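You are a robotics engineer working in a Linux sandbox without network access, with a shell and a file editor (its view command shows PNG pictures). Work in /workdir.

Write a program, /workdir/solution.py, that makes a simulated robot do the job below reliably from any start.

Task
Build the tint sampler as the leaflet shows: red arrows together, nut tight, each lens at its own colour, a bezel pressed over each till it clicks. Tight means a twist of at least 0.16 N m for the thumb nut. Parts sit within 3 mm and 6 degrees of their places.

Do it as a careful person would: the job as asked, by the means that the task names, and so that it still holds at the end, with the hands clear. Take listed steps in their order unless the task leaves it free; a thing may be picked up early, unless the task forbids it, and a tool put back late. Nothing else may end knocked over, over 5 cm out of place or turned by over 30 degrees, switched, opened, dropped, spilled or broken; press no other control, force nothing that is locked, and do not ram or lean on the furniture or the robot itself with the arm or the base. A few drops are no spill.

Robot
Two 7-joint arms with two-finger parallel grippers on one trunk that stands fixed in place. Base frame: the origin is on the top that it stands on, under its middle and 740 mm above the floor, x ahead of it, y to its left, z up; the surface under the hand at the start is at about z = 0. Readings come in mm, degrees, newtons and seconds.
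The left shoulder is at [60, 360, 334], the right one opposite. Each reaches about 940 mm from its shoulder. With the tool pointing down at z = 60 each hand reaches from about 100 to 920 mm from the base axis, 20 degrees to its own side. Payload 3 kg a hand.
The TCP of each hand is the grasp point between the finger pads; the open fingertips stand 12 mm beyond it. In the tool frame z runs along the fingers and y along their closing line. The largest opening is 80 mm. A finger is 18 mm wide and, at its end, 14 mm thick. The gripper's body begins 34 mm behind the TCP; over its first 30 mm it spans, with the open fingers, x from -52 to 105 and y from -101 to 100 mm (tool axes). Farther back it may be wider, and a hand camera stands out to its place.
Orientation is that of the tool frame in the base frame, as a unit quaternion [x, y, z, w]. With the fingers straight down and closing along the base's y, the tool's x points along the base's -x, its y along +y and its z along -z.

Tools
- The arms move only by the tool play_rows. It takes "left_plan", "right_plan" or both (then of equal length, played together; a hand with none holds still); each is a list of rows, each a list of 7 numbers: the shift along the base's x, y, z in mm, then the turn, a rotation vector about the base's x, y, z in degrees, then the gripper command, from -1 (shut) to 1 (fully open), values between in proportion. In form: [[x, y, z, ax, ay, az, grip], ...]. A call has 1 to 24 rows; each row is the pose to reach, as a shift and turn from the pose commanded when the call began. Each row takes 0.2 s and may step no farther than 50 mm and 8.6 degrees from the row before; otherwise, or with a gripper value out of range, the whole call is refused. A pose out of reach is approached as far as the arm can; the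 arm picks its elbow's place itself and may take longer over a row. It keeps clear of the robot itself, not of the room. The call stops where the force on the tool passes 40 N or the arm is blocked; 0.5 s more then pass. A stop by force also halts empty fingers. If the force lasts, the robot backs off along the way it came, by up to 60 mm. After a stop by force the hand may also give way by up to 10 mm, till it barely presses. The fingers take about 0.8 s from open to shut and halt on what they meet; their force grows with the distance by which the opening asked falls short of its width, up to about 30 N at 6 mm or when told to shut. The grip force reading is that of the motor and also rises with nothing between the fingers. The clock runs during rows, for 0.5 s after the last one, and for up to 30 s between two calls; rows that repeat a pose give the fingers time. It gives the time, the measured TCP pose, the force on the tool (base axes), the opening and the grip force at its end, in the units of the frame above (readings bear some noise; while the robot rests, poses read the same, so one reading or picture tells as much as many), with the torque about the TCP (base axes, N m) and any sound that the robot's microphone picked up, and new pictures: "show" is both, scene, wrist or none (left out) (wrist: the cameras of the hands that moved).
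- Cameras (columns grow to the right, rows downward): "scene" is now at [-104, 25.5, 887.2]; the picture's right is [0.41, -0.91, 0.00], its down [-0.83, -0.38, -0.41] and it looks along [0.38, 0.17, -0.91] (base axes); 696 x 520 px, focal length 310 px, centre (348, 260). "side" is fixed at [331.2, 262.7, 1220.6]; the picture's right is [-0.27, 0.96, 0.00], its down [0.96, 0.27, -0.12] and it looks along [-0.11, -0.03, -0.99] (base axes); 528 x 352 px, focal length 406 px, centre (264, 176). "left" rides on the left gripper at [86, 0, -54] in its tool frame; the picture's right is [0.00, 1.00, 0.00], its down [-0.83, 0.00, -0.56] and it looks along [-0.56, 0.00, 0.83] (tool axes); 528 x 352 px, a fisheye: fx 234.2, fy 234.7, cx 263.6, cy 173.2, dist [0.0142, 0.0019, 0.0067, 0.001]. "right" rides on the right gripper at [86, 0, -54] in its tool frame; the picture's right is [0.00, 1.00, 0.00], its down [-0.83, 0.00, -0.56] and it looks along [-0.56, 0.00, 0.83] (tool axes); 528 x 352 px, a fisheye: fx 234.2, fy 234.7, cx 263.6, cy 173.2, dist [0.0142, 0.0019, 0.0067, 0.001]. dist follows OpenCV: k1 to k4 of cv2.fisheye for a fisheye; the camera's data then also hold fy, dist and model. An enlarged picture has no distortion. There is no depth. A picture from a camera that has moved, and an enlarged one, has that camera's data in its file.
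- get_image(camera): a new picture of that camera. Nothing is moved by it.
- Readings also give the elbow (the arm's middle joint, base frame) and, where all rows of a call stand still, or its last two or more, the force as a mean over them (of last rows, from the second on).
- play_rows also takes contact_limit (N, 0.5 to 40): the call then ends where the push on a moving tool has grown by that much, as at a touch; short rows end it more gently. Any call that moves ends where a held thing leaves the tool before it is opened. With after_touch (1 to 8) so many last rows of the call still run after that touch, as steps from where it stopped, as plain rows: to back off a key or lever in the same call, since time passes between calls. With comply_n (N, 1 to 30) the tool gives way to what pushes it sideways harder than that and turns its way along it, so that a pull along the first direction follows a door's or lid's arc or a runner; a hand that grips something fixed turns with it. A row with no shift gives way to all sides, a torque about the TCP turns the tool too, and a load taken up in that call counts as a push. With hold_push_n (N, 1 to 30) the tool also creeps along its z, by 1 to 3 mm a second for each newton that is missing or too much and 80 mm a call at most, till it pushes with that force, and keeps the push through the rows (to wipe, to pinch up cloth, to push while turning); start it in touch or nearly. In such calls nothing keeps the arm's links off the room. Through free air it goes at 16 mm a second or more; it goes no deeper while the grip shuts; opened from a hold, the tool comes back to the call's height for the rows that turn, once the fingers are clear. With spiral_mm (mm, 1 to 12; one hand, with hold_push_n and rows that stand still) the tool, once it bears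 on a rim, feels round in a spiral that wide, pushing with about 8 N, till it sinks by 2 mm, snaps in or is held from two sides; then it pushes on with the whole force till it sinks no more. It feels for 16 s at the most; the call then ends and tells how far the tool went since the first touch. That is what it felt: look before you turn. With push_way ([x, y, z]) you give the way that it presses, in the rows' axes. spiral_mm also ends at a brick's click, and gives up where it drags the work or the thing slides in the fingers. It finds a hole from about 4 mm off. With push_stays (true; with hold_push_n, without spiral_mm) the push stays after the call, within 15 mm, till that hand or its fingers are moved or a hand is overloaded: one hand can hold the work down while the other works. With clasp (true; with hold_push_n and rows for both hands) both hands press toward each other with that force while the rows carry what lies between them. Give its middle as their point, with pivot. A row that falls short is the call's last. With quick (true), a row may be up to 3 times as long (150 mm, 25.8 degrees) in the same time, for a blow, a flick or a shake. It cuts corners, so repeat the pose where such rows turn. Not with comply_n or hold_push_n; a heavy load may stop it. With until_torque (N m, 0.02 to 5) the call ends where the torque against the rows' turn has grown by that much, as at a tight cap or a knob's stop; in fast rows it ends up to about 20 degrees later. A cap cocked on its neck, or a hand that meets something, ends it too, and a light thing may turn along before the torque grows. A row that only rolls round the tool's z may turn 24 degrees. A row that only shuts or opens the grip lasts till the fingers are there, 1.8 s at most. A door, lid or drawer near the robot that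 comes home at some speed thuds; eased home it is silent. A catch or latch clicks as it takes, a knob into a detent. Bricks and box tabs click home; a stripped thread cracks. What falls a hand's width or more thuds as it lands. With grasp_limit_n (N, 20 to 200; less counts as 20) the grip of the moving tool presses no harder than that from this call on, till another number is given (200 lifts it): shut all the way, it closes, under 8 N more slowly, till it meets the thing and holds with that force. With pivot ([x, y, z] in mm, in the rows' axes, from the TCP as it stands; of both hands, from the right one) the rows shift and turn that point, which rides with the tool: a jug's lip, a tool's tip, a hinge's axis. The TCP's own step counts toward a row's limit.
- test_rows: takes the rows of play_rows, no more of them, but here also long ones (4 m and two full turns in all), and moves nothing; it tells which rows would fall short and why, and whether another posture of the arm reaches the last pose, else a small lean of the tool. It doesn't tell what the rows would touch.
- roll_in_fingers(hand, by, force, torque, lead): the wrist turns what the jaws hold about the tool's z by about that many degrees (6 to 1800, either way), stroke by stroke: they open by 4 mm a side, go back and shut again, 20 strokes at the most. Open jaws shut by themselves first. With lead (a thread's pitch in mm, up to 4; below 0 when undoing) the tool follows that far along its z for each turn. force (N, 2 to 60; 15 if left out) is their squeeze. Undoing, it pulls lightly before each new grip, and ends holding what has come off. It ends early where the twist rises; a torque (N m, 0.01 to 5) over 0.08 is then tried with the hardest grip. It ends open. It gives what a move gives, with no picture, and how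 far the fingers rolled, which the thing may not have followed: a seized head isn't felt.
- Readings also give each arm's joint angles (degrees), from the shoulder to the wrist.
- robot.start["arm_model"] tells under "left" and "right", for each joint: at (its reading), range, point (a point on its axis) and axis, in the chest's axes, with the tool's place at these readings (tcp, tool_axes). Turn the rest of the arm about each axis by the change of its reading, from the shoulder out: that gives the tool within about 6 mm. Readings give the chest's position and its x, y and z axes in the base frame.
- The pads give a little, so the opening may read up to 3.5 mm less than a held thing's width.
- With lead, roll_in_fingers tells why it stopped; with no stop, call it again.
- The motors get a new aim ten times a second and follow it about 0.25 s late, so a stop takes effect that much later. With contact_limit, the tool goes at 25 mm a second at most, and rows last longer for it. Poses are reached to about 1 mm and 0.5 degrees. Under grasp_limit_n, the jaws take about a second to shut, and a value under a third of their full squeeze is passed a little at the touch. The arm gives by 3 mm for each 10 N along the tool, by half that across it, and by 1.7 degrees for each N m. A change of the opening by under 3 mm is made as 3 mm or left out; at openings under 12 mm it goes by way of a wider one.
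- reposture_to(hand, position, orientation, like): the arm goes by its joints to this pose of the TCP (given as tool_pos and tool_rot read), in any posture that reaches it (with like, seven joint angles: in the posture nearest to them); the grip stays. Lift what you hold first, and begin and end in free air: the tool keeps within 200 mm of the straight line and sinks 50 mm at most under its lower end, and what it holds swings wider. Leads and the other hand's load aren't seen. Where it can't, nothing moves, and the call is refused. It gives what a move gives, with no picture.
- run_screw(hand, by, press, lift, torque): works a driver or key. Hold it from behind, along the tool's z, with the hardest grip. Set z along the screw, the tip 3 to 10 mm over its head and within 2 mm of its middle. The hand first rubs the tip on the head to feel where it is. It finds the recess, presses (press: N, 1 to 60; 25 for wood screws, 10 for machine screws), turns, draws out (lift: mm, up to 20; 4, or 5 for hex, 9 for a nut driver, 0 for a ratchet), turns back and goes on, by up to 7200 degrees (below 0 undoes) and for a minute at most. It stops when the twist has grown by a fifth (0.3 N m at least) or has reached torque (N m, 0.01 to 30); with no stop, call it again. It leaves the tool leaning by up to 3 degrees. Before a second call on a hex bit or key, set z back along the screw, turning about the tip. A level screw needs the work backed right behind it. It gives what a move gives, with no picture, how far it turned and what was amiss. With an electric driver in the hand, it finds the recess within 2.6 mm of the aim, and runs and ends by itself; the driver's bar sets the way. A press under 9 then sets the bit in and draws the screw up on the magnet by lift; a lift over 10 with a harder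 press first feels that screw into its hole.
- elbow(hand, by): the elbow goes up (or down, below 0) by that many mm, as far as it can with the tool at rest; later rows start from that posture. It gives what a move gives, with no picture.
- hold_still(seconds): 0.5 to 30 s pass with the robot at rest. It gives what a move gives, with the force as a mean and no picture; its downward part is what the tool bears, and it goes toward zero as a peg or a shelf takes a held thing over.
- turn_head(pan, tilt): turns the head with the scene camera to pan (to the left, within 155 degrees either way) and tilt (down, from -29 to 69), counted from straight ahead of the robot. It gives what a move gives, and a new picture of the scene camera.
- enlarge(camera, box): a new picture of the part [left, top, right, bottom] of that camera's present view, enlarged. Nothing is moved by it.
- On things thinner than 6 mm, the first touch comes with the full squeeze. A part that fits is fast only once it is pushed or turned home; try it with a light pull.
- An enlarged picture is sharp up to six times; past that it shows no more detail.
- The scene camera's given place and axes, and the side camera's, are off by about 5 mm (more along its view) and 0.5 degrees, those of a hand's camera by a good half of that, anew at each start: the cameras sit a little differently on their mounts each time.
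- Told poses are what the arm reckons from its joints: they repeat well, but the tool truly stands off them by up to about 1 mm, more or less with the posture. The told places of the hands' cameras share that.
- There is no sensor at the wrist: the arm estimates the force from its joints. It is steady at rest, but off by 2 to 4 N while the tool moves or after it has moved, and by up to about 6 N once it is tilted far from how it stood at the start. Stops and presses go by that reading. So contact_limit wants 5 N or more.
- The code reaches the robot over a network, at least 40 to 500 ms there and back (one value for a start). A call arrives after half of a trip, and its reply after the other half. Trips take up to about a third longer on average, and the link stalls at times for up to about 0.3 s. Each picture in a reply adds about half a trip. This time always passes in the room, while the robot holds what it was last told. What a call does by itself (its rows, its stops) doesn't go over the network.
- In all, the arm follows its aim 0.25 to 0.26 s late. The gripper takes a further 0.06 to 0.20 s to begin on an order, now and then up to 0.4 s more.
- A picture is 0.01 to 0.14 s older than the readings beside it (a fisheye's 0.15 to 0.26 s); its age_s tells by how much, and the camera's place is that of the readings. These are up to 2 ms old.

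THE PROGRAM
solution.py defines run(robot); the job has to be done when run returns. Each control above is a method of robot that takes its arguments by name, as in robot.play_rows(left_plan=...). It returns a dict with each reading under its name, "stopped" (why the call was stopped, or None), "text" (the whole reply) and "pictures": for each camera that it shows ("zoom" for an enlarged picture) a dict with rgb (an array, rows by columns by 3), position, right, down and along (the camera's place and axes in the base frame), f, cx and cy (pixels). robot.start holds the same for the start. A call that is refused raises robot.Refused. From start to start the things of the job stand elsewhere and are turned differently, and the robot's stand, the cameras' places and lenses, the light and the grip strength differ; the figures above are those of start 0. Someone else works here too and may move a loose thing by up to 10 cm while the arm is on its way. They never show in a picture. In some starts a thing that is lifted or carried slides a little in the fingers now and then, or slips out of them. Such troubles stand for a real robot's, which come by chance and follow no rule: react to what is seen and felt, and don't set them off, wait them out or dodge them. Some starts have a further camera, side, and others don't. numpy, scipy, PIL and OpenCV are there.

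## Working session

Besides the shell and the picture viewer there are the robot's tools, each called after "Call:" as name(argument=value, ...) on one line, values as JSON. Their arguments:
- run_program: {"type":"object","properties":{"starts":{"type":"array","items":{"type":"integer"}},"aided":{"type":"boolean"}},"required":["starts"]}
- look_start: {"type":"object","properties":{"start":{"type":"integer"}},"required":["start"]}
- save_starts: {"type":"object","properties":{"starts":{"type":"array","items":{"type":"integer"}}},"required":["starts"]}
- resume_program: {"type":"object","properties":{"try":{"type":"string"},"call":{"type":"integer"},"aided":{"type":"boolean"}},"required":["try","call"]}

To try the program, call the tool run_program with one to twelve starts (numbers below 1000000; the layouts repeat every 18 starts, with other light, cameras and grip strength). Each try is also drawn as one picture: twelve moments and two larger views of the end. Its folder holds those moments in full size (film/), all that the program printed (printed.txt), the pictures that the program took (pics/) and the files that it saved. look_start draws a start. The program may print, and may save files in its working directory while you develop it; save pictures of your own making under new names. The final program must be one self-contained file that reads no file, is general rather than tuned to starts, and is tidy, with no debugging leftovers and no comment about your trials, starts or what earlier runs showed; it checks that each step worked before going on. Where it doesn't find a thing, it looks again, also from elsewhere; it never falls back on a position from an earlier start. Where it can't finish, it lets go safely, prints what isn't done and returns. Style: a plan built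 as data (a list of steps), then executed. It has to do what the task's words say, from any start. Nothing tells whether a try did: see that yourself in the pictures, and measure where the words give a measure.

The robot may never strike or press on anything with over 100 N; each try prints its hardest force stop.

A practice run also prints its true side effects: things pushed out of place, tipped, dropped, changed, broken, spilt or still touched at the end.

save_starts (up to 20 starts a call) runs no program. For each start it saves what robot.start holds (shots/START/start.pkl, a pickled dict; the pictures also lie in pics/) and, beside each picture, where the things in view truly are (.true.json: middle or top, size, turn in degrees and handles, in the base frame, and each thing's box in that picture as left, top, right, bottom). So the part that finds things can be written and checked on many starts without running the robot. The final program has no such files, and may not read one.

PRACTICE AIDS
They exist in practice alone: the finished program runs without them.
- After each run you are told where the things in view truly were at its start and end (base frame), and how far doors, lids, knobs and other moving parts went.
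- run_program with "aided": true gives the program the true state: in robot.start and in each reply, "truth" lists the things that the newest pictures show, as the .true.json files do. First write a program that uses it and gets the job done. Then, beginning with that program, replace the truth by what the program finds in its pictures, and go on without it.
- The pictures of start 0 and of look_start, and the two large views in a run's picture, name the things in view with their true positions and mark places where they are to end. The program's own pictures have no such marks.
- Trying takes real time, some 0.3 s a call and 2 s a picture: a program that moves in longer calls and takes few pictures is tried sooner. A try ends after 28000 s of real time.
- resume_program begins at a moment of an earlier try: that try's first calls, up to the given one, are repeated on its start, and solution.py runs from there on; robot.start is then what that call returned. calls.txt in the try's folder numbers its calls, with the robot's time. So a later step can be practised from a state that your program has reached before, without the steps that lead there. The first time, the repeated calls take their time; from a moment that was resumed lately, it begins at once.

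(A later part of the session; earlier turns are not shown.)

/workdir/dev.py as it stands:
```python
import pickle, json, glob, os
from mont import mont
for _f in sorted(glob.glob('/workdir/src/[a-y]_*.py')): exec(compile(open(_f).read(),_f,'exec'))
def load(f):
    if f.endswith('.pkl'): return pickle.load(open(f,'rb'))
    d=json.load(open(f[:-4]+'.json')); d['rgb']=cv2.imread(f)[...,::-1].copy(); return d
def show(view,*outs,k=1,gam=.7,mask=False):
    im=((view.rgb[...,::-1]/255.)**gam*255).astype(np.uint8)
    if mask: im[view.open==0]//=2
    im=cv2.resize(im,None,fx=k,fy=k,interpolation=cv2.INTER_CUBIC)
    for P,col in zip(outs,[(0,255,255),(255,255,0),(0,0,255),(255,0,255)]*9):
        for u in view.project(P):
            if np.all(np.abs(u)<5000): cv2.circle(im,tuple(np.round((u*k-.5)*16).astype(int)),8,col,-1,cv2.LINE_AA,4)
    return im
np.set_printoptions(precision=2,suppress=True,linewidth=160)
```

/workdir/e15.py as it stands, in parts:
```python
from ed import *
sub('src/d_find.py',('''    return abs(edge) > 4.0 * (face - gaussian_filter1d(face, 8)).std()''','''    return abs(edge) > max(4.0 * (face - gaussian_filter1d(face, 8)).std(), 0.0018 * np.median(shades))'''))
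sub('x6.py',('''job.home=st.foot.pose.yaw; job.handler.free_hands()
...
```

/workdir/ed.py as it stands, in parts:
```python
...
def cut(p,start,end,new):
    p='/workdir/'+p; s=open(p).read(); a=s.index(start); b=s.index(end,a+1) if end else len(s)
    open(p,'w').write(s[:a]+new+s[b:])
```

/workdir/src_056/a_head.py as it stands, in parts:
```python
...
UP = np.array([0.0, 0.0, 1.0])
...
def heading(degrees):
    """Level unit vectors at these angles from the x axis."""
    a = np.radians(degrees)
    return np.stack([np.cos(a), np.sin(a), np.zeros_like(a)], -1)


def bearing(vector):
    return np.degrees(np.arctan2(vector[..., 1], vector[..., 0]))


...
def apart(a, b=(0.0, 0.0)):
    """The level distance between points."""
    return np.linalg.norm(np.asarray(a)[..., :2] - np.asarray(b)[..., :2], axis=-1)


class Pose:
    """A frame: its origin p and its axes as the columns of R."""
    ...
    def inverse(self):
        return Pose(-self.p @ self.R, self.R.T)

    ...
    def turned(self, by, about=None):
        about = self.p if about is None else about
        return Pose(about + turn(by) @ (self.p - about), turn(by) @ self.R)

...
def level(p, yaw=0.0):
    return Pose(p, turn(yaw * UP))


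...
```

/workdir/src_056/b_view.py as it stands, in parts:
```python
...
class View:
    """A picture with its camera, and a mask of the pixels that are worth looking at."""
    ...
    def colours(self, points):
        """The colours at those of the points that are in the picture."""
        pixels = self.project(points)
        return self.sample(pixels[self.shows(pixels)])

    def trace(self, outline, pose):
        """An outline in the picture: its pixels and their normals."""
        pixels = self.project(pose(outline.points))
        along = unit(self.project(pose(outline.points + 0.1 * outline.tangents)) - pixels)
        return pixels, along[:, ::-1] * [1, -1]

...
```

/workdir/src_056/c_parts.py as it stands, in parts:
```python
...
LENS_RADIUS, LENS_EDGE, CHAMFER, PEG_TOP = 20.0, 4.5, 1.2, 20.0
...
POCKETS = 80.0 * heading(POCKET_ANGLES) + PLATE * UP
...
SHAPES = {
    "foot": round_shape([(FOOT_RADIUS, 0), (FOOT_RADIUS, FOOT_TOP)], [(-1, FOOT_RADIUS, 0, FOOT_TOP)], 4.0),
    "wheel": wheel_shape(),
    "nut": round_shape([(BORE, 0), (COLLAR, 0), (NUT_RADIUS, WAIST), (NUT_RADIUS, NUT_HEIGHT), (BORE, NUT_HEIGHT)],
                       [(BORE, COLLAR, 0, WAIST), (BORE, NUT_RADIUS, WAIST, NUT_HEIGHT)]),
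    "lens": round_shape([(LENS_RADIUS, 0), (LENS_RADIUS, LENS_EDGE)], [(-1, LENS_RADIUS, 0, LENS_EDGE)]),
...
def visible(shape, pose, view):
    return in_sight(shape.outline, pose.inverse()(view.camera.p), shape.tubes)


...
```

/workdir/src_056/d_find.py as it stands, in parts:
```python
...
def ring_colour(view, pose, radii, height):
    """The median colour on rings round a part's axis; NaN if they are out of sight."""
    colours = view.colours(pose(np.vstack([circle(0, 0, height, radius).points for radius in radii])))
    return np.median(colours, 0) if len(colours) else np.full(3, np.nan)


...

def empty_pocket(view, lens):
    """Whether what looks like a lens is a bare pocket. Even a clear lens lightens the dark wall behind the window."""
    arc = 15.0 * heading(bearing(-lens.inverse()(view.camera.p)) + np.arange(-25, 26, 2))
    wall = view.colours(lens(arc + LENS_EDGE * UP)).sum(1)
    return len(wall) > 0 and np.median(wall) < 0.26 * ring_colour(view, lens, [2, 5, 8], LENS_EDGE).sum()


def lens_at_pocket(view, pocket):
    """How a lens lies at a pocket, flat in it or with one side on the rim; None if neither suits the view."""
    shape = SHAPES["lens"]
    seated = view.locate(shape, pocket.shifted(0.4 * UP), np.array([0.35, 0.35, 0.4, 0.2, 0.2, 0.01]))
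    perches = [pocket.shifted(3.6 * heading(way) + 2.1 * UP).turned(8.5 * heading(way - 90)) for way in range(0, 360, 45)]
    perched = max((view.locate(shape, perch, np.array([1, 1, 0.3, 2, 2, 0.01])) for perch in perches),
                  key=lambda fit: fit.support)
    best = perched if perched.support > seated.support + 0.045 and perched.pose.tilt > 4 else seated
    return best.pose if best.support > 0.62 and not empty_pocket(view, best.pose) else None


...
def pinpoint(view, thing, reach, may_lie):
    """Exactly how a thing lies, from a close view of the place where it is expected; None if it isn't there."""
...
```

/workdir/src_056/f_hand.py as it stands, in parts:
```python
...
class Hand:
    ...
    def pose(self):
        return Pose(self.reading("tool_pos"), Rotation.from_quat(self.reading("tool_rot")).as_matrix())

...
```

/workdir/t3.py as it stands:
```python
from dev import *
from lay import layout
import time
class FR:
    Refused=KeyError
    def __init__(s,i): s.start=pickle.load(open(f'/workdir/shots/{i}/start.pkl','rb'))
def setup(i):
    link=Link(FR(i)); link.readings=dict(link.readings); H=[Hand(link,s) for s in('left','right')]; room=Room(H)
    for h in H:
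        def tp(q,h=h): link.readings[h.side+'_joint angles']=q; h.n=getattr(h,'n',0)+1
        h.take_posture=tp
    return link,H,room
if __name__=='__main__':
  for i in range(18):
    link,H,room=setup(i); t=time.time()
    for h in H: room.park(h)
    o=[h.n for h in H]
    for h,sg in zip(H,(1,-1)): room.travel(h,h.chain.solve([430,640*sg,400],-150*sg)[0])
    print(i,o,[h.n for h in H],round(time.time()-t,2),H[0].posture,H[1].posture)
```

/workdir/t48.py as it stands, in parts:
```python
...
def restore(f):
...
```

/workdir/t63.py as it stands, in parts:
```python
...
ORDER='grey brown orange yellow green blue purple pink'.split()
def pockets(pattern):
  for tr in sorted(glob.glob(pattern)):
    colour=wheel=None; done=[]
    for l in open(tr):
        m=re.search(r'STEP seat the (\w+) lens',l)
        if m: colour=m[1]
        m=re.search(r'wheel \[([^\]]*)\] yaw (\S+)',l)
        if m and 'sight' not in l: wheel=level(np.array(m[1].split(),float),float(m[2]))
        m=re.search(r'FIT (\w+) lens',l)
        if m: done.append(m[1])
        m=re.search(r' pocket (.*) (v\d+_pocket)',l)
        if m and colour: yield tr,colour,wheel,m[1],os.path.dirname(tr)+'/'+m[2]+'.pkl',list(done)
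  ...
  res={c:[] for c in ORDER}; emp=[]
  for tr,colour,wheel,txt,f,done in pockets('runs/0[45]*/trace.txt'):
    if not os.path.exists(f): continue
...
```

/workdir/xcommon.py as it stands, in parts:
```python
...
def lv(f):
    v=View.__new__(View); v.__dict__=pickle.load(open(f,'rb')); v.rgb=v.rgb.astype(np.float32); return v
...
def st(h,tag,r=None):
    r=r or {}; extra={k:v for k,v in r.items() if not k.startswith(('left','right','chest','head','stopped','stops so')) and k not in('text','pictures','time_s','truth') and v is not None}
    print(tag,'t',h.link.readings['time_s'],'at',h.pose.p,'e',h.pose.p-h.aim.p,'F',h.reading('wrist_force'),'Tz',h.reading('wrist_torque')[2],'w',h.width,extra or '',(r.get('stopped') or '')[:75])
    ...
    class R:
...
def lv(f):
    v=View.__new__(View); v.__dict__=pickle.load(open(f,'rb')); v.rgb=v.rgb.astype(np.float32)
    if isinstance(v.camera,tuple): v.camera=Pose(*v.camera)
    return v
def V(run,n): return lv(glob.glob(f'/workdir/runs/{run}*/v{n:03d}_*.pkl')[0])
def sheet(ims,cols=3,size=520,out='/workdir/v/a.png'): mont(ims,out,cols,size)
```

```bash
cd /workdir && grep -n -E "sight|SETBACK|DROP|STEP|inspect" runs/056_start7/trace.txt | cut -c1-200 | sed -n 1,70p; echo; grep -n -E "sight|SETBACK|DROP|STEP|inspect" runs/056_start30/trace.txt | cut -c1-200 | sed -n 12,60p; ls runs/056_start7/s*.pkl runs/056_start30/s*.pkl | head -50
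```

```text
1:   0.0 == STEP get the hands ready call 0
4:  18.9 == STEP put the wheel on the foot, arrows together call 10
10:  51.4   sight foot [393.12 169.52   0.12] yaw -0.7 tilt 0.0 was [395.35 165.83   0.  ] [0.95] v001_foot
12:  57.8   sight wheel [272.88 562.59   0.76] yaw -73.0 tilt 0.1 was [272.13 563.67   0.  ] [0.79, 0.79, 0.79] v002_wheel
19:  89.5   sight wheel [393.11 169.88  22.77] yaw -1.3 tilt 0.1 was [393.36 169.43  22.74] [0.75, 0.75, 0.75] v004_wheel
22:  89.5 == STEP screw the thumb nut tight call 50
24:  93.2   sight nut [489.46 483.59  -0.76] yaw 0.0 tilt 0.0 was [491.06 482.25   0.  ] [0.85, 0.83, 0.62, 0.86, 0.86, 0.67, 0.85, 0.83, 0.81, 0.65, 0.62, 0.65, 0.49, 0.46, 0.4] v005_nut
33: 137.0   sight nut [393.19 170.52  52.86] yaw -0.0 tilt 0.0 was [393.18 170.    55.27] [0.8, 0.78, 0.65, 0.79, 0.8, 0.73, 0.48, 0.44, 0.36, 0.62, 0.59] v007_nut
37: 161.6   sight nut [393.05 170.33  51.88] yaw -0.0 tilt 0.0 was [393.19 170.52  52.86] [0.82, 0.81, 0.8, 0.82, 0.61, 0.8, 0.52, 0.29, 0.27, 0.64, 0.65, 0.21, 0.2, 0.26] v008_nut
41: 184.3   sight nut [393.25 170.48  51.08] yaw 0.0 tilt 0.0 was [393.05 170.33  51.88] [0.82, 0.81, 0.8, 0.81, 0.8, 0.61, 0.39, 0.3, 0.25, 0.62, 0.62, 0.62, 0.23, 0.24, 0.39] v009_nut
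45: 208.9   sight nut [392.74 170.12  50.62] yaw 0.0 tilt 0.0 was [393.25 170.48  51.08] [0.82, 0.82, 0.73, 0.83, 0.81, 0.58, 0.28, 0.44, 0.26, 0.61, 0.61, 0.6, 0.21, 0.22, 0.38] v010_nut
49: 233.3   sight nut [393.08 170.19  49.78] yaw 0.0 tilt 0.0 was [392.74 170.12  50.62] [0.8, 0.78, 0.56, 0.8, 0.79, 0.75, 0.54, 0.52, 0.51, 0.66, 0.64, 0.62, 0.4, 0.41, 0.22] v011_nut
53: 258.3   sight nut [392.96 170.21  48.89] yaw 0.0 tilt 0.0 was [393.08 170.19  49.78] [0.8, 0.81, 0.79, 0.8, 0.81, 0.78, 0.47, 0.44, 0.44, 0.66, 0.64, 0.66, 0.36, 0.35, 0.39] v012_nut
57: 282.2   sight nut [392.99 170.15  47.71] yaw -0.0 tilt 0.0 was [392.96 170.21  48.89] [0.83, 0.8, 0.82, 0.82, 0.83, 0.81, 0.51, 0.3, 0.51, 0.63, 0.62, 0.38, 0.41, 0.39, 0.47] v013_nut
61: 308.0   sight nut [392.94 170.41  46.61] yaw 0.0 tilt 0.0 was [392.99 170.15  47.71] [0.84, 0.83, 0.8, 0.84, 0.83, 0.84, 0.25, 0.43, 0.47, 0.39, 0.65, 0.66, 0.39, 0.38, 0.4] v014_nut
66: 328.0   sight nut [392.7  170.35  46.15] yaw 0.0 tilt 0.0 was [392.94 170.41  46.61] [0.83, 0.82, 0.78, 0.83, 0.8, 0.82, 0.43, 0.31, 0.35, 0.65, 0.66, 0.66, 0.38, 0.42, 0.41] v015_nut
82: 357.5   sight nut [392.84 170.48  46.25] yaw 0.0 tilt 0.0 was [392.7  170.35  46.15] [0.83, 0.82, 0.78, 0.83, 0.81, 0.82, 0.3, 0.42, 0.41, 0.64, 0.64, 0.65, 0.37, 0.39, 0.36] v016_nut
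84: 357.5 == STEP strand grey call 165
86: 368.7   sight grey lens [294.22 -78.87  21.3 ] yaw 0.0 tilt 0.0 was [291.88 -73.92  20.  ] [0.98, 0.98, 0.97] v017_lens
89: 388.5   DROP grey wheel [368.6  108.18  33.  ]
90: 389.9 == STEP seat the grey lens call 178
92: 393.2   sight foot [392.04 169.71   0.04] yaw -0.6 tilt 0.0 was [392.93 170.04   1.09] [1.0] v018_foot
94: 393.2   inspect [('foot', 2.0, 393.0, 170.0, 1.0), ('lens', 0.74, 367.0, 8.0, 20.0), ('lens', 0.76, 361.0, 96.0, 30.0), ('bezel', 0.68, 375.0, -0.0, 0.0)]
109: 439.6   sight grey lens [356.66  94.37  32.53] yaw -0.0 tilt 0.0 was [361.31  96.42  29.54] [0.68, 0.76, 0.6, 0.78, 0.69, 0.63, 0.59, 0.57, 0.59] v019_lens
111: 448.4    SETBACK the grey lens is not where it was call 200
113: 454.6   sight foot [391.77 169.74   0.14] yaw -0.6 tilt 0.0 was [392.52 169.87   0.85] [1.0] v020_foot
115: 454.6   inspect [('foot', 2.0, 392.0, 169.0, 1.0), ('lens', 0.73, 367.0, 8.0, 20.0), ('bezel', 0.71, 375.0, -1.0, 0.0)]
136: 628.9   sight grey lens None was [420.55  91.12  32.53] [0.65, 0.64, 0.63, 0.68, 0.6] v021_lens
137: 628.9    SETBACK the grey lens is not where it was call 269
139: 633.6   sight foot [392.43 169.73   0.22] yaw -0.2 tilt 0.0 was [392.3  169.39   1.  ] [1.0] v022_foot
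141: 633.6   inspect [('foot', 2.0, 393.0, 169.0, 1.0), ('lens', 0.67, 375.0, 7.0, 20.0), ('bezel', 0.78, 375.0, -1.0, 0.0)]
162: 809.2   sight grey lens None was [467.62 134.03  32.53] [0.56, 0.64, 0.7, 0.65, 0.68] v023_lens
163: 809.2    SETBACK the grey lens is not where it was call 336
165: 813.9   sight foot [391.45 170.16   0.27] yaw -0.1 tilt 0.0 was [392.59 169.38   1.22] [1.0] v024_foot
167: 813.9   inspect [('foot', 2.0, 392.0, 170.0, 1.0), ('lens', 0.68, 376.0, 9.0, 20.0), ('lens', 0.78, 323.0, 194.0, 30.0), ('lens', 0.76, 427.0, 237.0, 30.0), ('bezel', 0.78, 373.0, 2.0, 0.0)]
175: 859.9   sight grey lens None was [323.16 194.35  29.77] [0.62, 0.67, 0.65] v025_lens
176: 859.9    SETBACK the grey lens is not where it was call 355
178: 865.0   sight foot [392.35 170.83   0.24] yaw -0.4 tilt 0.0 was [391.71 169.78   1.33] [1.0] v026_foot
180: 865.0   inspect [('foot', 2.0, 393.0, 170.0, 1.0)]
199:1044.3   sight grey lens None was [325.86 138.68  29.77] [0.68, 0.51, 0.6] v027_lens
200:1044.3    SETBACK the grey lens is not where it was call 422
202:1053.5   sight foot [392.95 169.6    0.07] yaw -0.4 tilt 0.0 was [392.7  170.47   1.31] [1.0] v028_foot
204:1053.5   inspect [('foot', 2.0, 393.0, 169.0, 1.0), ('lens', 0.67, 383.0, 10.0, 20.0), ('lens', 0.64, 375.0, -1.0, 20.0), ('lens', 0.75, 427.0, 101.0, 30.0), ('lens', 0.74, 364.0, 103.0, 30.0), ('
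220:1100.4   sight grey lens [383.35 108.12  29.57] yaw -0.2 tilt 9.2 was [363.79 103.28  29.57] [0.52, 0.76, 0.37, 0.66, 0.78, 0.8, 0.67, 0.72, 0.65] v029_lens
221:1100.4    SETBACK the grey lens has to be taken another way call 441
233:1104.8   sight grey lens [361.85  96.08  24.48] yaw -0.0 tilt 0.0 was [383.35 108.12  29.57] [0.76, 0.69, 0.66, 0.72, 0.73, 0.65, 0.69, 0.57, 0.62] v030_lens
235:1111.9    SETBACK the fingers met something beside the grey lens call 445
237:1117.8   sight foot [393.77 170.21   0.36] yaw -0.4 tilt 0.0 was [393.18 169.04   1.14] [1.0] v031_foot
239:1117.8   inspect [('foot', 2.0, 394.0, 171.0, 1.0), ('lens', 0.71, 375.0, 13.0, 20.0), ('lens', 0.66, 372.0, 1.0, 20.0), ('bezel', 0.73, 377.0, -0.0, 0.0)]
259:1296.9   sight grey lens None was [361.85  96.08  24.48] [0.58, 0.59, 0.67] v032_lens
260:1296.9    SETBACK the grey lens is not where it was call 515
262:1301.8   sight foot [392.4  170.21   0.12] yaw -0.9 tilt 0.0 was [394.2  170.55   1.44] [1.0] v033_foot
264:1301.8   inspect [('foot', 2.0, 393.0, 170.0, 1.0), ('lens', 0.68, 376.0, 17.0, 20.0), ('lens', 0.64, 374.0, -0.0, 20.0), ('bezel', 0.82, 375.0, -1.0, 0.0), ('bezel', 0.65, 377.0, 14.0, 0.0)]
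285:1477.9   sight grey lens None was [423.98  95.02  24.48] [0.71, 0.71, 0.63, 0.62, 0.68] v034_lens
286:1477.9    SETBACK the grey lens is not where it was call 582
288:1483.4   sight foot [392.24 169.3    0.13] yaw -0.4 tilt 0.0 was [392.76 170.41   0.96] [1.0] v035_foot
290:1483.4   inspect [('foot', 2.0, 392.0, 170.0, 1.0), ('lens', 0.69, 384.0, 8.0, 20.0), ('lens', 0.63, 370.0, 5.0, 20.0), ('bezel', 0.83, 374.0, -1.0, 0.0), ('bezel', 0.65, 379.0, 11.0, 0.0)]
311:1665.1   sight grey lens None was [468.14 139.17  24.48] [0.31, 0.32, 0.64, 0.64, 0.52] v036_lens
312:1665.1    SETBACK the grey lens is not where it was call 650
314:1672.9   sight foot [392.59 169.23   0.08] yaw -0.1 tilt 0.0 was [392.44 169.67   1.12] [1.0] v037_foot
316:1672.9   inspect [('foot', 2.0, 393.0, 170.0, 1.0), ('lens', 0.74, 368.0, 6.0, 20.0), ('lens', 0.8, 418.0, 239.0, 30.0), ('bezel', 0.69, 377.0, -1.0, 0.0)]
327:1720.9   sight grey lens None was [417.81 239.48  29.58] [0.78, 0.81, 0.82, 0.82, 0.7, 0.82, 0.77] v038_lens
328:1720.9    SETBACK the grey lens is not where it was call 670
330:1728.6   sight foot [392.48 170.29   0.25] yaw -0.4 tilt 0.0 was [393.06 169.78   0.88] [1.0] v039_foot
332:1728.6   inspect [('foot', 2.0, 393.0, 171.0, 1.0), ('lens', 0.68, 375.0, 9.0, 20.0), ('bezel', 0.68, 375.0, 0.0, 0.0)]
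352:1905.6   sight grey lens None was [361.27 236.57  29.58] [0.64, 0.61, 0.62] v040_lens
353:1905.6    SETBACK the grey lens is not where it was call 738
355:1910.1   sight foot [392.31 170.47   0.34] yaw -0.3 tilt 0.0 was [392.73 170.74   1.28] [1.0] v041_foot
357:1910.1   inspect [('foot', 2.0, 393.0, 171.0, 1.0)]
378:2087.5   sight grey lens None was [323.94 195.05  29.58] [0.79, 0.73, 0.72, 0.66, 0.62] v042_lens

69: 232.1   sight nut [275.08 163.27  50.58] yaw -0.0 tilt 0.7 was [275.15 163.68  51.58] [0.8, 0.78, 0.69, 0.83, 0.8, 0.59, 0.42, 0.28, 0.29, 0.6, 0.61, 0.6, 0.32, 0.37] v011_nut
90: 263.3   sight nut [275.27 163.89  50.66] yaw 0.0 tilt 0.0 was [275.08 163.27  50.58] [0.8, 0.75, 0.7, 0.8, 0.8, 0.81, 0.42, 0.43, 0.4, 0.64, 0.65, 0.65, 0.35, 0.4, 0.37] v012_nut
94: 286.5   sight nut [275.22 163.65  50.18] yaw 0.0 tilt 0.0 was [275.27 163.89  50.66] [0.8, 0.74, 0.6, 0.81, 0.8, 0.77, 0.47, 0.45, 0.46, 0.65, 0.64, 0.65, 0.36, 0.41, 0.36] v013_nut
99: 302.9   sight nut [275.3  163.75  49.75] yaw 0.0 tilt 0.0 was [275.22 163.65  50.18] [0.8, 0.79, 0.46, 0.81, 0.8, 0.6, 0.4, 0.46, 0.45, 0.69, 0.67, 0.36, 0.38, 0.4] v014_nut
120: 335.1   sight nut [275.   163.51  49.17] yaw -0.0 tilt 0.6 was [275.3  163.75  49.75] [0.77, 0.78, 0.64, 0.81, 0.78, 0.73, 0.51, 0.51, 0.46, 0.66, 0.65, 0.65, 0.36, 0.35, 0.41] v015_nut
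124: 357.4   sight nut [275.04 163.34  48.39] yaw -0.0 tilt 0.5 was [275.   163.51  49.17] [0.83, 0.78, 0.76, 0.82, 0.85, 0.79, 0.51, 0.51, 0.48, 0.66, 0.64, 0.66, 0.36, 0.39, 0.4] v016_nut
128: 380.8   sight nut [275.   163.38  47.4 ] yaw -0.0 tilt 0.0 was [275.04 163.34  48.39] [0.83, 0.78, 0.8, 0.84, 0.84, 0.83, 0.53, 0.55, 0.51, 0.67, 0.67, 0.66, 0.4, 0.38, 0.42] v017_nut
132: 402.7   sight nut [275.09 163.37  46.8 ] yaw 0.0 tilt 0.0 was [275.   163.38  47.4 ] [0.84, 0.74, 0.79, 0.86, 0.66, 0.84, 0.42, 0.56, 0.43, 0.65, 0.66, 0.67, 0.41, 0.37, 0.41] v018_nut
137: 421.1   sight nut [274.99 163.35  46.31] yaw 0.0 tilt 0.0 was [275.09 163.37  46.8 ] [0.83, 0.78, 0.73, 0.83, 0.83, 0.84, 0.48, 0.47, 0.49, 0.67, 0.68, 0.7, 0.38, 0.38, 0.38] v019_nut
149: 443.1   sight nut [275.27 163.31  46.3 ] yaw 0.0 tilt 0.0 was [274.99 163.35  46.31] [0.84, 0.78, 0.72, 0.84, 0.83, 0.83, 0.44, 0.46, 0.45, 0.67, 0.67, 0.67, 0.4, 0.38, 0.41] v020_nut
151: 443.1 == STEP strand grey call 253
153: 450.1   sight grey lens [299.49 -85.38  21.6 ] yaw 0.0 tilt 0.0 was [297.14 -84.71  20.  ] [0.99, 0.99, 0.98] v021_lens
156: 469.3   DROP grey wheel [238.63 106.26  33.  ]
157: 470.6 == STEP seat the grey lens call 265
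159: 473.5   sight foot [277.93 163.56   0.32] yaw 89.1 tilt 0.0 was [275.34 163.58   1.25] [1.0] v022_foot
161: 473.5   inspect [('foot', 2.0, 278.0, 164.0, 1.0), ('lens', 0.68, 246.0, 89.0, 30.0)]
175: 518.1   sight grey lens [244.55  90.45  23.32] yaw -0.0 tilt 0.0 was [245.99  88.53  29.82] [0.7, 0.56, 0.57, 0.66, 0.67, 0.67, 0.55, 0.64, 0.62] v023_lens
177: 524.0    SETBACK the fingers met something beside the grey lens call 286
191: 531.6   sight grey lens [244.32  91.35  22.9 ] yaw 0.0 tilt 0.0 was [244.55  90.45  23.32] [0.58, 0.62, 0.72, 0.68, 0.69, 0.66, 0.67, 0.6, 0.59] v024_lens
193: 537.8    SETBACK the fingers met something beside the grey lens call 294
207: 541.9   sight grey lens [249.31  88.58  30.22] yaw 0.0 tilt 1.7 was [244.32  91.35  22.9 ] [0.62, 0.56, 0.59, 0.67, 0.68, 0.65, 0.64, 0.66, 0.68] v025_lens
209: 549.8    SETBACK the grey lens is not where it was call 300
211: 556.1   sight foot [277.23 165.57   0.16] yaw 88.9 tilt 0.0 was [278.08 163.6    1.3 ] [1.0] v026_foot
213: 556.1   inspect [('foot', 2.0, 277.0, 166.0, 1.0), ('lens', 0.75, 206.0, 191.0, 30.0), ('lens', 0.68, 243.0, 93.0, 30.0)]
227: 600.3   sight grey lens [196.76 195.42  33.22] yaw 179.9 tilt 4.8 was [206.06 190.82  29.66] [0.67, 0.63, 0.66, 0.67, 0.76, 0.72, 0.68, 0.72, 0.67] v027_lens
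228: 608.3    SETBACK the grey lens is not where it was call 324
230: 614.0   sight foot [278.03 163.55   0.17] yaw 89.1 tilt 0.0 was [277.37 165.85   1.23] [1.0] v028_foot
232: 614.0   inspect [('foot', 2.0, 278.0, 164.0, 1.0), ('lens', 0.68, 248.0, 90.0, 30.0)]
257: 782.1   sight grey lens [236.68  95.4   30.08] yaw 0.6 tilt 12.2 was [199.46 129.76  33.22] [0.72, 0.74, 0.6, 0.94, 0.85, 0.98] v029_lens
258: 790.4    SETBACK the grey lens is not where it was call 397
260: 796.3   sight foot [272.97 164.24   0.19] yaw 89.1 tilt 0.0 was [278.2  164.03   1.17] [1.0] v030_foot
262: 796.3   inspect [('foot', 2.0, 273.0, 164.0, 1.0), ('lens', 0.91, 240.0, 95.0, 30.0)]
290: 961.4   sight grey lens [239.1   94.43  29.61] yaw -30.0 tilt 12.6 was [240.43  94.61  29.69] [0.53, 0.72, 0.79, 0.66, 0.72, 0.8, 0.95, 0.95, 0.96] v031_lens
291: 969.6    SETBACK the grey lens is not where it was call 469
293: 975.1   sight foot [276.43 166.02   0.13] yaw 89.1 tilt 0.0 was [273.39 164.46   1.13] [1.0] v032_foot
295: 975.1   inspect [('foot', 2.0, 277.0, 166.0, 1.0), ('lens', 0.8, 243.0, 93.0, 30.0)]
316:1141.2   sight grey lens None was [298.66  90.69  29.61] [0.77, 0.78, 0.67, 0.61, 0.6] v033_lens
317:1141.2    SETBACK the grey lens is not where it was call 538
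319:1145.4   sight foot [273.83 164.98   0.04] yaw 89.0 tilt 0.0 was [276.65 166.27   1.14] [1.0] v034_foot
321:1145.4   inspect [('foot', 2.0, 274.0, 165.0, 1.0), ('lens', 0.89, 242.0, 94.0, 30.0)]
345:1314.5   sight grey lens [347.18 128.69  31.41] yaw -90.1 tilt 4.9 was [345.66 128.39  29.61] [0.69, 0.61, 0.75, 0.65, 0.65, 0.61, 0.63] v035_lens
346:1322.5    SETBACK the grey lens is not where it was call 608
348:1329.6   sight foot [277.75 164.74   0.25] yaw 88.9 tilt 0.0 was [274.25 165.25   1.03] [1.0] v036_foot
350:1329.6   inspect [('foot', 2.0, 278.0, 164.0, 1.0), ('lens', 0.62, 247.0, 94.0, 30.0)]
369:1496.6   sight grey lens None was [351.67 190.96  31.41] [0.66, 0.71, 0.71] v037_lens
370:1496.6    SETBACK the grey lens is not where it was call 679
372:1505.1   sight foot [275.33 166.1    0.22] yaw 89.2 tilt 0.0 was [277.6  164.22   1.27] [1.0] v038_foot
374:1505.1   inspect [('foot', 2.0, 275.0, 165.0, 1.0), ('lens', 0.86, 243.0, 92.0, 30.0), ('lens', 0.72, 248.0, 231.0, 30.0)]
384:1550.5   sight grey lens None was [248.12 231.38  29.72] [0.74, 0.69, 0.66, 0.68, 0.67] v039_lens
runs/056_start30/s1053.pkl
runs/056_start30/s1122.pkl
runs/056_start30/s1194.pkl
runs/056_start30/s1264.pkl
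runs/056_start30/s1333.pkl
runs/056_start30/s1401.pkl
runs/056_start30/s286.pkl
runs/056_start30/s294.pkl
runs/056_start30/s300.pkl
runs/056_start30/s324.pkl
runs/056_start30/s397.pkl
runs/056_start30/s469.pkl
runs/056_start30/s538.pkl
runs/056_start30/s608.pkl
runs/056_start30/s679.pkl
runs/056_start30/s700.pkl
runs/056_start30/s768.pkl
runs/056_start30/s836.pkl
runs/056_start30/s906.pkl
runs/056_start30/s980.pkl
runs/056_start7/s1013.pkl
runs/056_start7/s1082.pkl
runs/056_start7/s1149.pkl
runs/056_start7/s1155.pkl
runs/056_start7/s1177.pkl
runs/056_start7/s200.pkl
runs/056_start7/s269.pkl
runs/056_start7/s336.pkl
runs/056_start7/s355.pkl
runs/056_start7/s422.pkl
runs/056_start7/s441.pkl
runs/056_start7/s445.pkl
runs/056_start7/s515.pkl
runs/056_start7/s582.pkl
runs/056_start7/s650.pkl
runs/056_start7/s670.pkl
runs/056_start7/s738.pkl
runs/056_start7/s805.pkl
runs/056_start7/s873.pkl
runs/056_start7/s941.pkl
```

```bash
cd /workdir && cat > t74.py <<'E'
from t48 import *
from xcommon import lv,V,sheet
import sys
cases=[('056_start7','s200',19,[361.3,96.4,29.5]),('056_start7','s441',29,[363.8,103.3,29.5]),('056_start7','s445',30,[383.35,108.1,29.5]),
('056_start30','s286',23,[246,88.5,29.8]),('056_start30','s294',24,[244.5,90.5,29]),('056_start30','s300',25,[244.3,91.3,29]),('056_start30','s324',27,[206,190.8,29.7]),
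('056_start30','s397',29,[199.5,129.8,33]),('056_start30','s469',31,[240.4,94.6,29.7]),('056_start30','s608',35,[345.7,128.4,29.6]),('051_start1105','s532',51,[458.8,165.7,26]),('051_start1105','s532',55,[458.8,165.7,26])]
ims=[]
for run,s,n,p in cases:
    job=restore(f'runs/{run}/{s}.pkl'); st=job.stock; lens=st.lenses['grey']
    v=V(run,n); lens.pose=level(p); log=[]
    o=View.locate
    def loc(self,*a,o=o):
        r=o(self,*a); log.append((round(r.support,2),r.pose.p.round(1).tolist(),round(r.pose.tilt))); return r
    View.locate=loc
    t=time.time(); P=pinpoint(v,lens,35,st.may_lie); View.locate=o
    print(run,n,P and (P.p,round(P.tilt)),'%.1f'%(time.time()-t), 'off pocket',P and apart(st.wheel.pose(POCKETS),P.p).min().round(1), [l[0] for l in log])
    ims.append(show(v,*([P(visible(SHAPES['lens'],P,v).points)] if P else [])))
sheet(ims,4,450)
E
python t74.py
```

```text
056_start7 19 (array([360.32,  96.56,  24.11]), 2) 2.2 off pocket 0.2 [0.67, 0.75, 0.6, 0.78, 0.63, 0.63, 0.62, 0.58, 0.63]
056_start7 29 (array([360.95,  92.19,  32.44]), 1) 1.8 off pocket 3.3 [0.58, 0.76, 0.36, 0.67, 0.79, 0.8, 0.66, 0.72, 0.67]
056_start7 30 (array([361.75,  96.  ,  24.77]), 0) 1.9 off pocket 0.7 [0.63, 0.69, 0.74, 0.73, 0.7, 0.65, 0.68, 0.57, 0.68]
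056_start30 23 (array([244.88,  90.79,  22.77]), 0) 1.9 off pocket 1.6 [0.71, 0.57, 0.71, 0.67, 0.63, 0.65, 0.55, 0.63, 0.63]
056_start30 24 (array([244.34,  91.27,  22.99]), 0) 1.8 off pocket 2.3 [0.56, 0.6, 0.72, 0.63, 0.67, 0.73, 0.66, 0.64, 0.6]
056_start30 25 (array([249.55,  88.46,  30.61]), 2) 1.9 off pocket 3.6 [0.56, 0.61, 0.6, 0.6, 0.67, 0.65, 0.64, 0.64, 0.66]
056_start30 27 (array([196.79, 195.41,  33.16]), 5) 1.6 off pocket 7.7 [0.67, 0.65, 0.67, 0.67, 0.68, 0.71, 0.65]
056_start30 29 (array([236.65,  95.41,  30.02]), 12) 0.8 off pocket 10.6 [0.76, 0.72, 0.6, 0.89, 0.76, 0.98]
056_start30 31 (array([239.1 ,  94.43,  29.61]), 13) 1.8 off pocket 4.2 [0.52, 0.71, 0.77, 0.6, 0.72, 0.75, 0.95, 0.95, 0.96]
056_start30 35 (array([346.18, 129.51,  29.64]), 10) 1.5 off pocket 4.0 [0.69, 0.52, 0.75, 0.67, 0.6, 0.6, 0.58]
051_start1105 51 (array([457.58, 165.71,  30.97]), 0) 0.5 off pocket 28.0 [0.96, 0.97, 0.96]
051_start1105 55 (array([461.08, 164.62,  30.85]), 0) 0.4 off pocket 26.1 [0.97, 0.97, 0.97]
```

View /workdir/v/a.png

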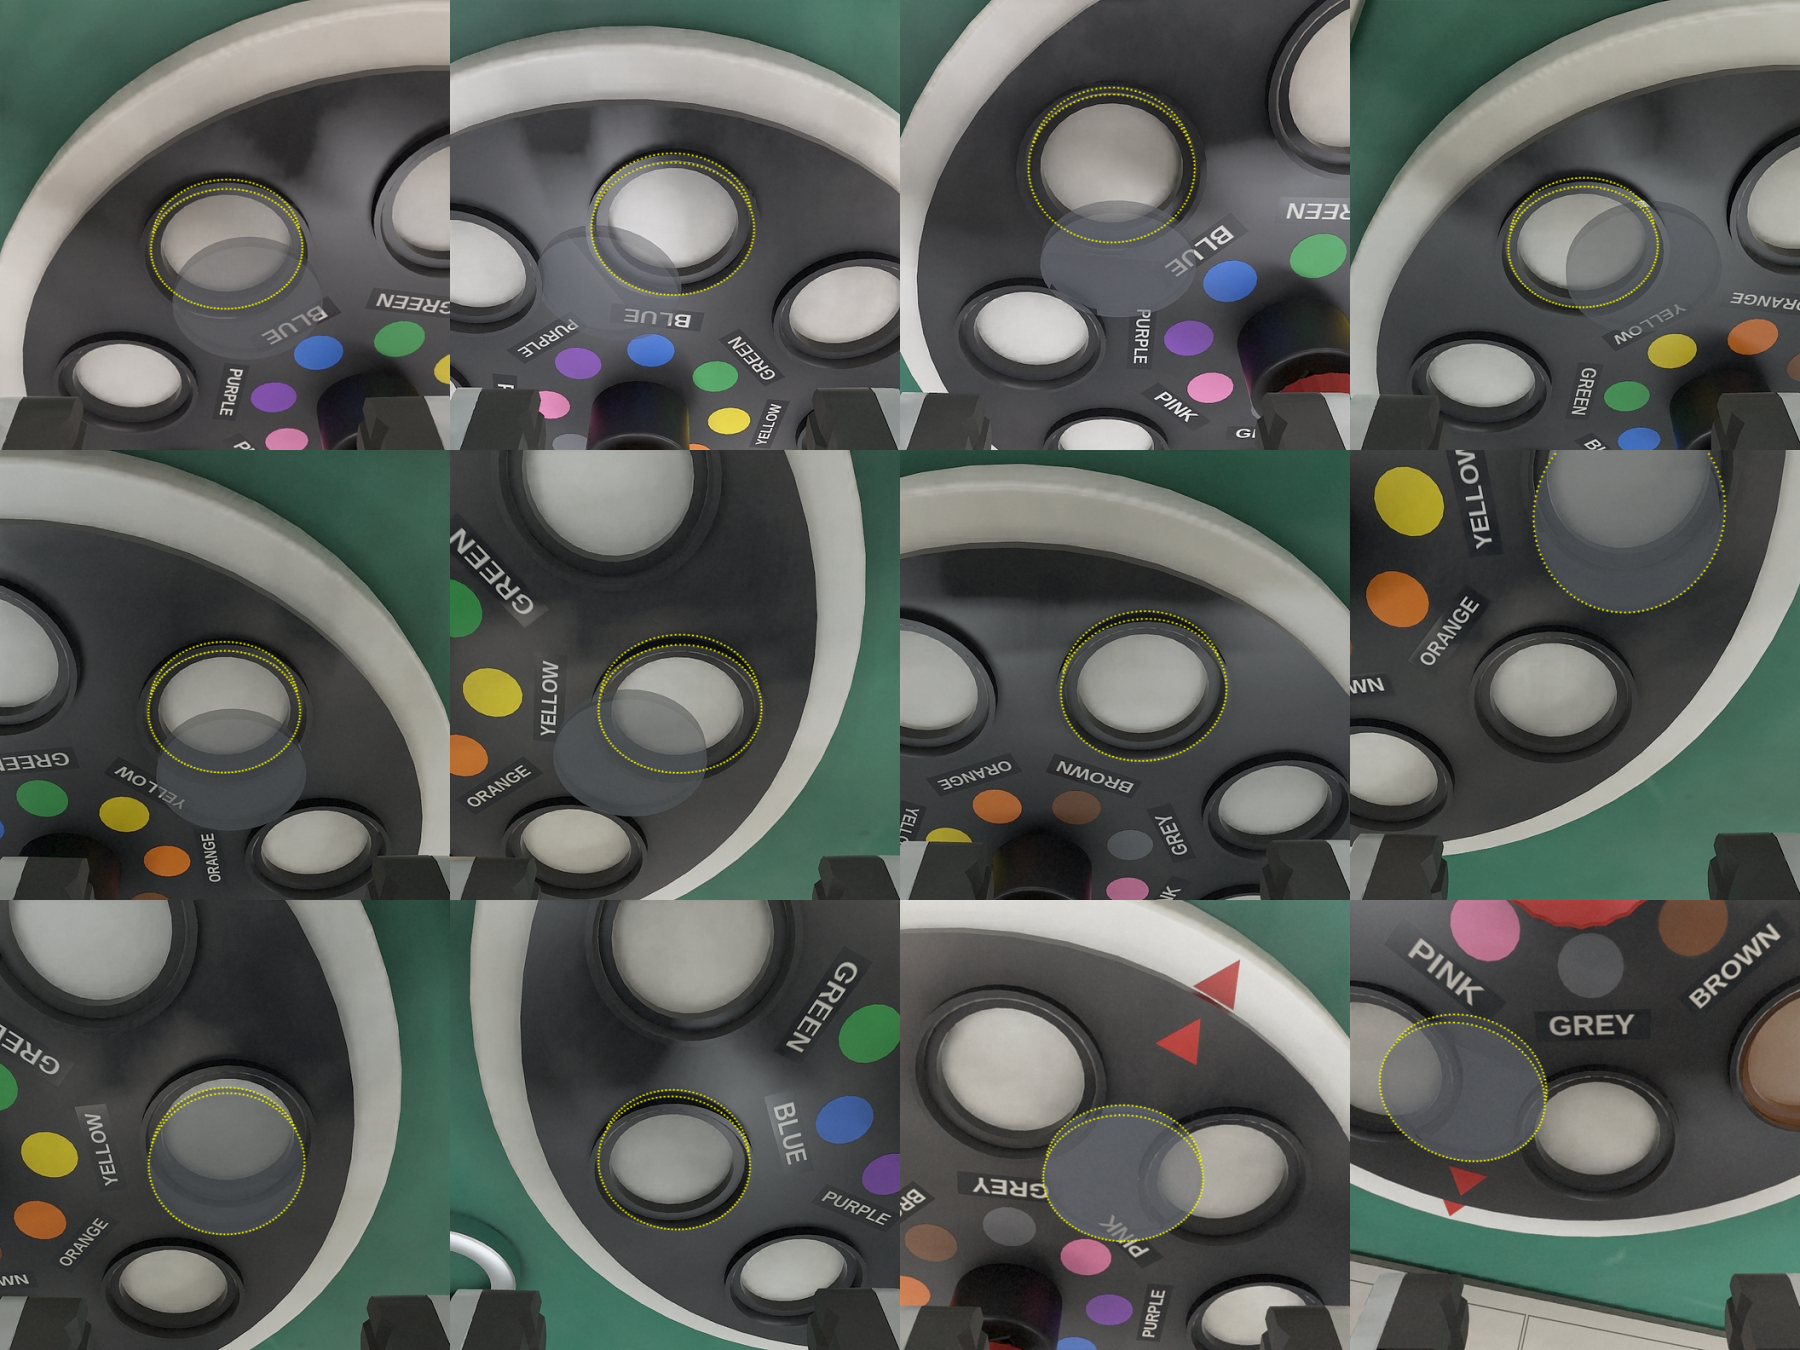

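```bash
cd /workdir && cat > e17.py <<'E'
from ed import *
cut('src/d_find.py','def empty_pocket','def lens_at_pocket','''def empty_pocket(view, lens):
    """Whether what looks like a lens is a bare pocket. Even a clear lens lightens the dark wall behind the window."""
    arc = heading(bearing(-lens.inverse()(view.camera.p)) + np.arange(-25, 26, 2))
    walls = [view.colours(lens(radius * arc + LENS_EDGE * UP)).sum(1) for radius in range(9, 18)]
    face = ring_colour(view, lens, [2, 5, 8], LENS_EDGE).sum()
    return any(len(wall) > 0 and np.median(wall) < 0.26 * face for wall in walls)


''')
E
python e17.py; python t74.py
cat > t75.py <<'E'
from t63 import *
def dark(view,lens,rs):
    arc = heading(bearing(-lens.inverse()(view.camera.p)) + np.arange(-25, 26, 2))
    walls = [view.colours(lens(radius * arc + LENS_EDGE * UP)).sum(1) for radius in rs]
    face = ring_colour(view, lens, [2, 5, 8], LENS_EDGE).sum()
    return min([np.median(w)/face for w in walls if len(w)] or [9])
res={c:[] for c in ORDER}
for tr,colour,wheel,txt,f,done in pockets('runs/0[45]*/trace.txt'):
    if not os.path.exists(f): continue
    m=re.match(r'\[([^\]]*)\]',txt)
    if not m: continue
    v=lv(f); k=ORDER.index(colour)
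    o=np.array(m[1].split(),float); P=wheel@Pose(POCKETS[k]+o)
    if o[2]>1.2: P=P.turned(8.5*heading(bearing(wheel.R@o)-90))
    res[colour].append((dark(v,P,range(9,18)),dark(v,P,[15]),f[5:]))
for c in ORDER:
    r=sorted(res[c]); print(c,len(r),[(round(a,2),round(b,2),f) for a,b,f in r[:4]])
E
python t75.py
```

```text
056_start7 19 (array([360.32,  96.56,  24.11]), 2) 1.8 off pocket 0.2 [0.67, 0.75, 0.6, 0.78, 0.63, 0.63, 0.62, 0.58, 0.63]
056_start7 29 (array([383.36, 108.13,  29.55]), 9) 1.8 off pocket 24.9 [0.58, 0.76, 0.36, 0.67, 0.79, 0.8, 0.67, 0.78, 0.76]
056_start7 30 (array([361.75,  96.  ,  24.77]), 0) 2.0 off pocket 0.7 [0.63, 0.69, 0.74, 0.73, 0.7, 0.65, 0.68, 0.57, 0.68]
056_start30 23 (array([244.88,  90.79,  22.77]), 0) 1.9 off pocket 1.6 [0.71, 0.57, 0.71, 0.67, 0.63, 0.65, 0.55, 0.66, 0.65]
056_start30 24 (array([244.34,  91.27,  22.99]), 0) 1.9 off pocket 2.3 [0.56, 0.6, 0.72, 0.63, 0.67, 0.73, 0.66, 0.64, 0.6]
056_start30 25 (array([249.55,  88.46,  30.61]), 2) 1.9 off pocket 3.6 [0.56, 0.61, 0.6, 0.6, 0.67, 0.65, 0.64, 0.64, 0.66]
056_start30 27 None 1.0 off pocket None [0.71, 0.65, 0.73]
056_start30 29 (array([236.65,  95.41,  30.02]), 12) 0.8 off pocket 10.6 [0.76, 0.72, 0.6, 0.89, 0.76, 0.98]
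056_start30 31 (array([239.1 ,  94.43,  29.61]), 13) 1.8 off pocket 4.2 [0.52, 0.71, 0.77, 0.6, 0.72, 0.75, 0.95, 0.95, 0.96]
056_start30 35 None 1.0 off pocket None [0.67, 0.66, 0.58]
051_start1105 51 (array([457.58, 165.71,  30.97]), 0) 0.5 off pocket 28.0 [0.96, 0.97, 0.96]
051_start1105 55 (array([461.08, 164.62,  30.85]), 0) 0.5 off pocket 26.1 [0.97, 0.97, 0.97]
grey 72 [(np.float32(0.09), np.float32(0.14), '051_start1105/v055_pocket.pkl'), (np.float32(0.11), np.float32(0.12), '051_start1105/v052_pocket.pkl'), (np.float32(0.31), np.float32(0.48), '051_start1113/v059_pocket.pkl'), (np.float32(0.32), np.float32(0.48), '051_start1113/v034_pocket.pkl')]
brown 45 [(np.float32(0.28), np.float32(0.32), '052_start2/v028_pocket.pkl'), (np.float32(0.29), np.float32(0.37), '051_start1113/v028_pocket.pkl'), (np.float32(0.3), np.float32(0.36), '041_start84/v025_pocket.pkl'), (np.float32(0.31), np.float32(0.35), '046_start1098/v029_pocket.pkl')]
orange 46 [(np.float32(0.8), np.float32(0.87), '046_start1107/v025_pocket.pkl'), (np.float32(0.81), np.float32(0.84), '046_start1115/v022_pocket.pkl'), (np.float32(0.81), np.float32(0.88), '041_start85/v022_pocket.pkl'), (np.float32(0.81), np.float32(0.86), '051_start1120/v035_pocket.pkl')]
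yellow 41 [(np.float32(0.78), np.float32(0.86), '046_start1115/v019_pocket.pkl'), (np.float32(0.78), np.float32(0.84), '041_start85/v019_pocket.pkl'), (np.float32(0.78), np.float32(0.92), '046_start1104/v018_pocket.pkl'), (np.float32(0.78), np.float32(0.91), '051_start1120/v021_pocket.pkl')]
green 31 [(np.float32(0.88), np.float32(0.92), '041_start86/v043_pocket.pkl'), (np.float32(0.91), np.float32(0.93), '046_start1112/v045_pocket.pkl'), (np.float32(0.91), np.float32(0.93), '046_start1115/v040_pocket.pkl'), (np.float32(0.92), np.float32(0.95), '046_start1106/v045_pocket.pkl')]
blue 37 [(np.float32(0.82), np.float32(0.86), '042_start1010/v046_pocket.pkl'), (np.float32(0.83), np.float32(0.86), '046_start1104/v039_pocket.pkl'), (np.float32(0.83), np.float32(0.89), '041_start76/v036_pocket.pkl'), (np.float32(0.83), np.float32(0.89), '046_start1111/v036_pocket.pkl')]
purple 33 [(np.float32(0.72), np.float32(0.74), '041_start83/v036_pocket.pkl'), (np.float32(0.76), np.float32(0.79), '052_start2/v044_pocket.pkl'), (np.float32(0.84), np.float32(0.91), '041_start86/v037_pocket.pkl'), (np.float32(0.88), np.float32(0.93), '046_start1106/v039_pocket.pkl')]
pink 36 [(np.float32(0.73), np.float32(0.78), '041_start86/v034_pocket.pkl'), (np.float32(0.78), np.float32(0.82), '051_start1119/v048_pocket.pkl'), (np.float32(0.81), np.float32(0.87), '046_start1107/v039_pocket.pkl'), (np.float32(0.82), np.float32(0.87), '042_start1013/v042_pocket.pkl')]
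```

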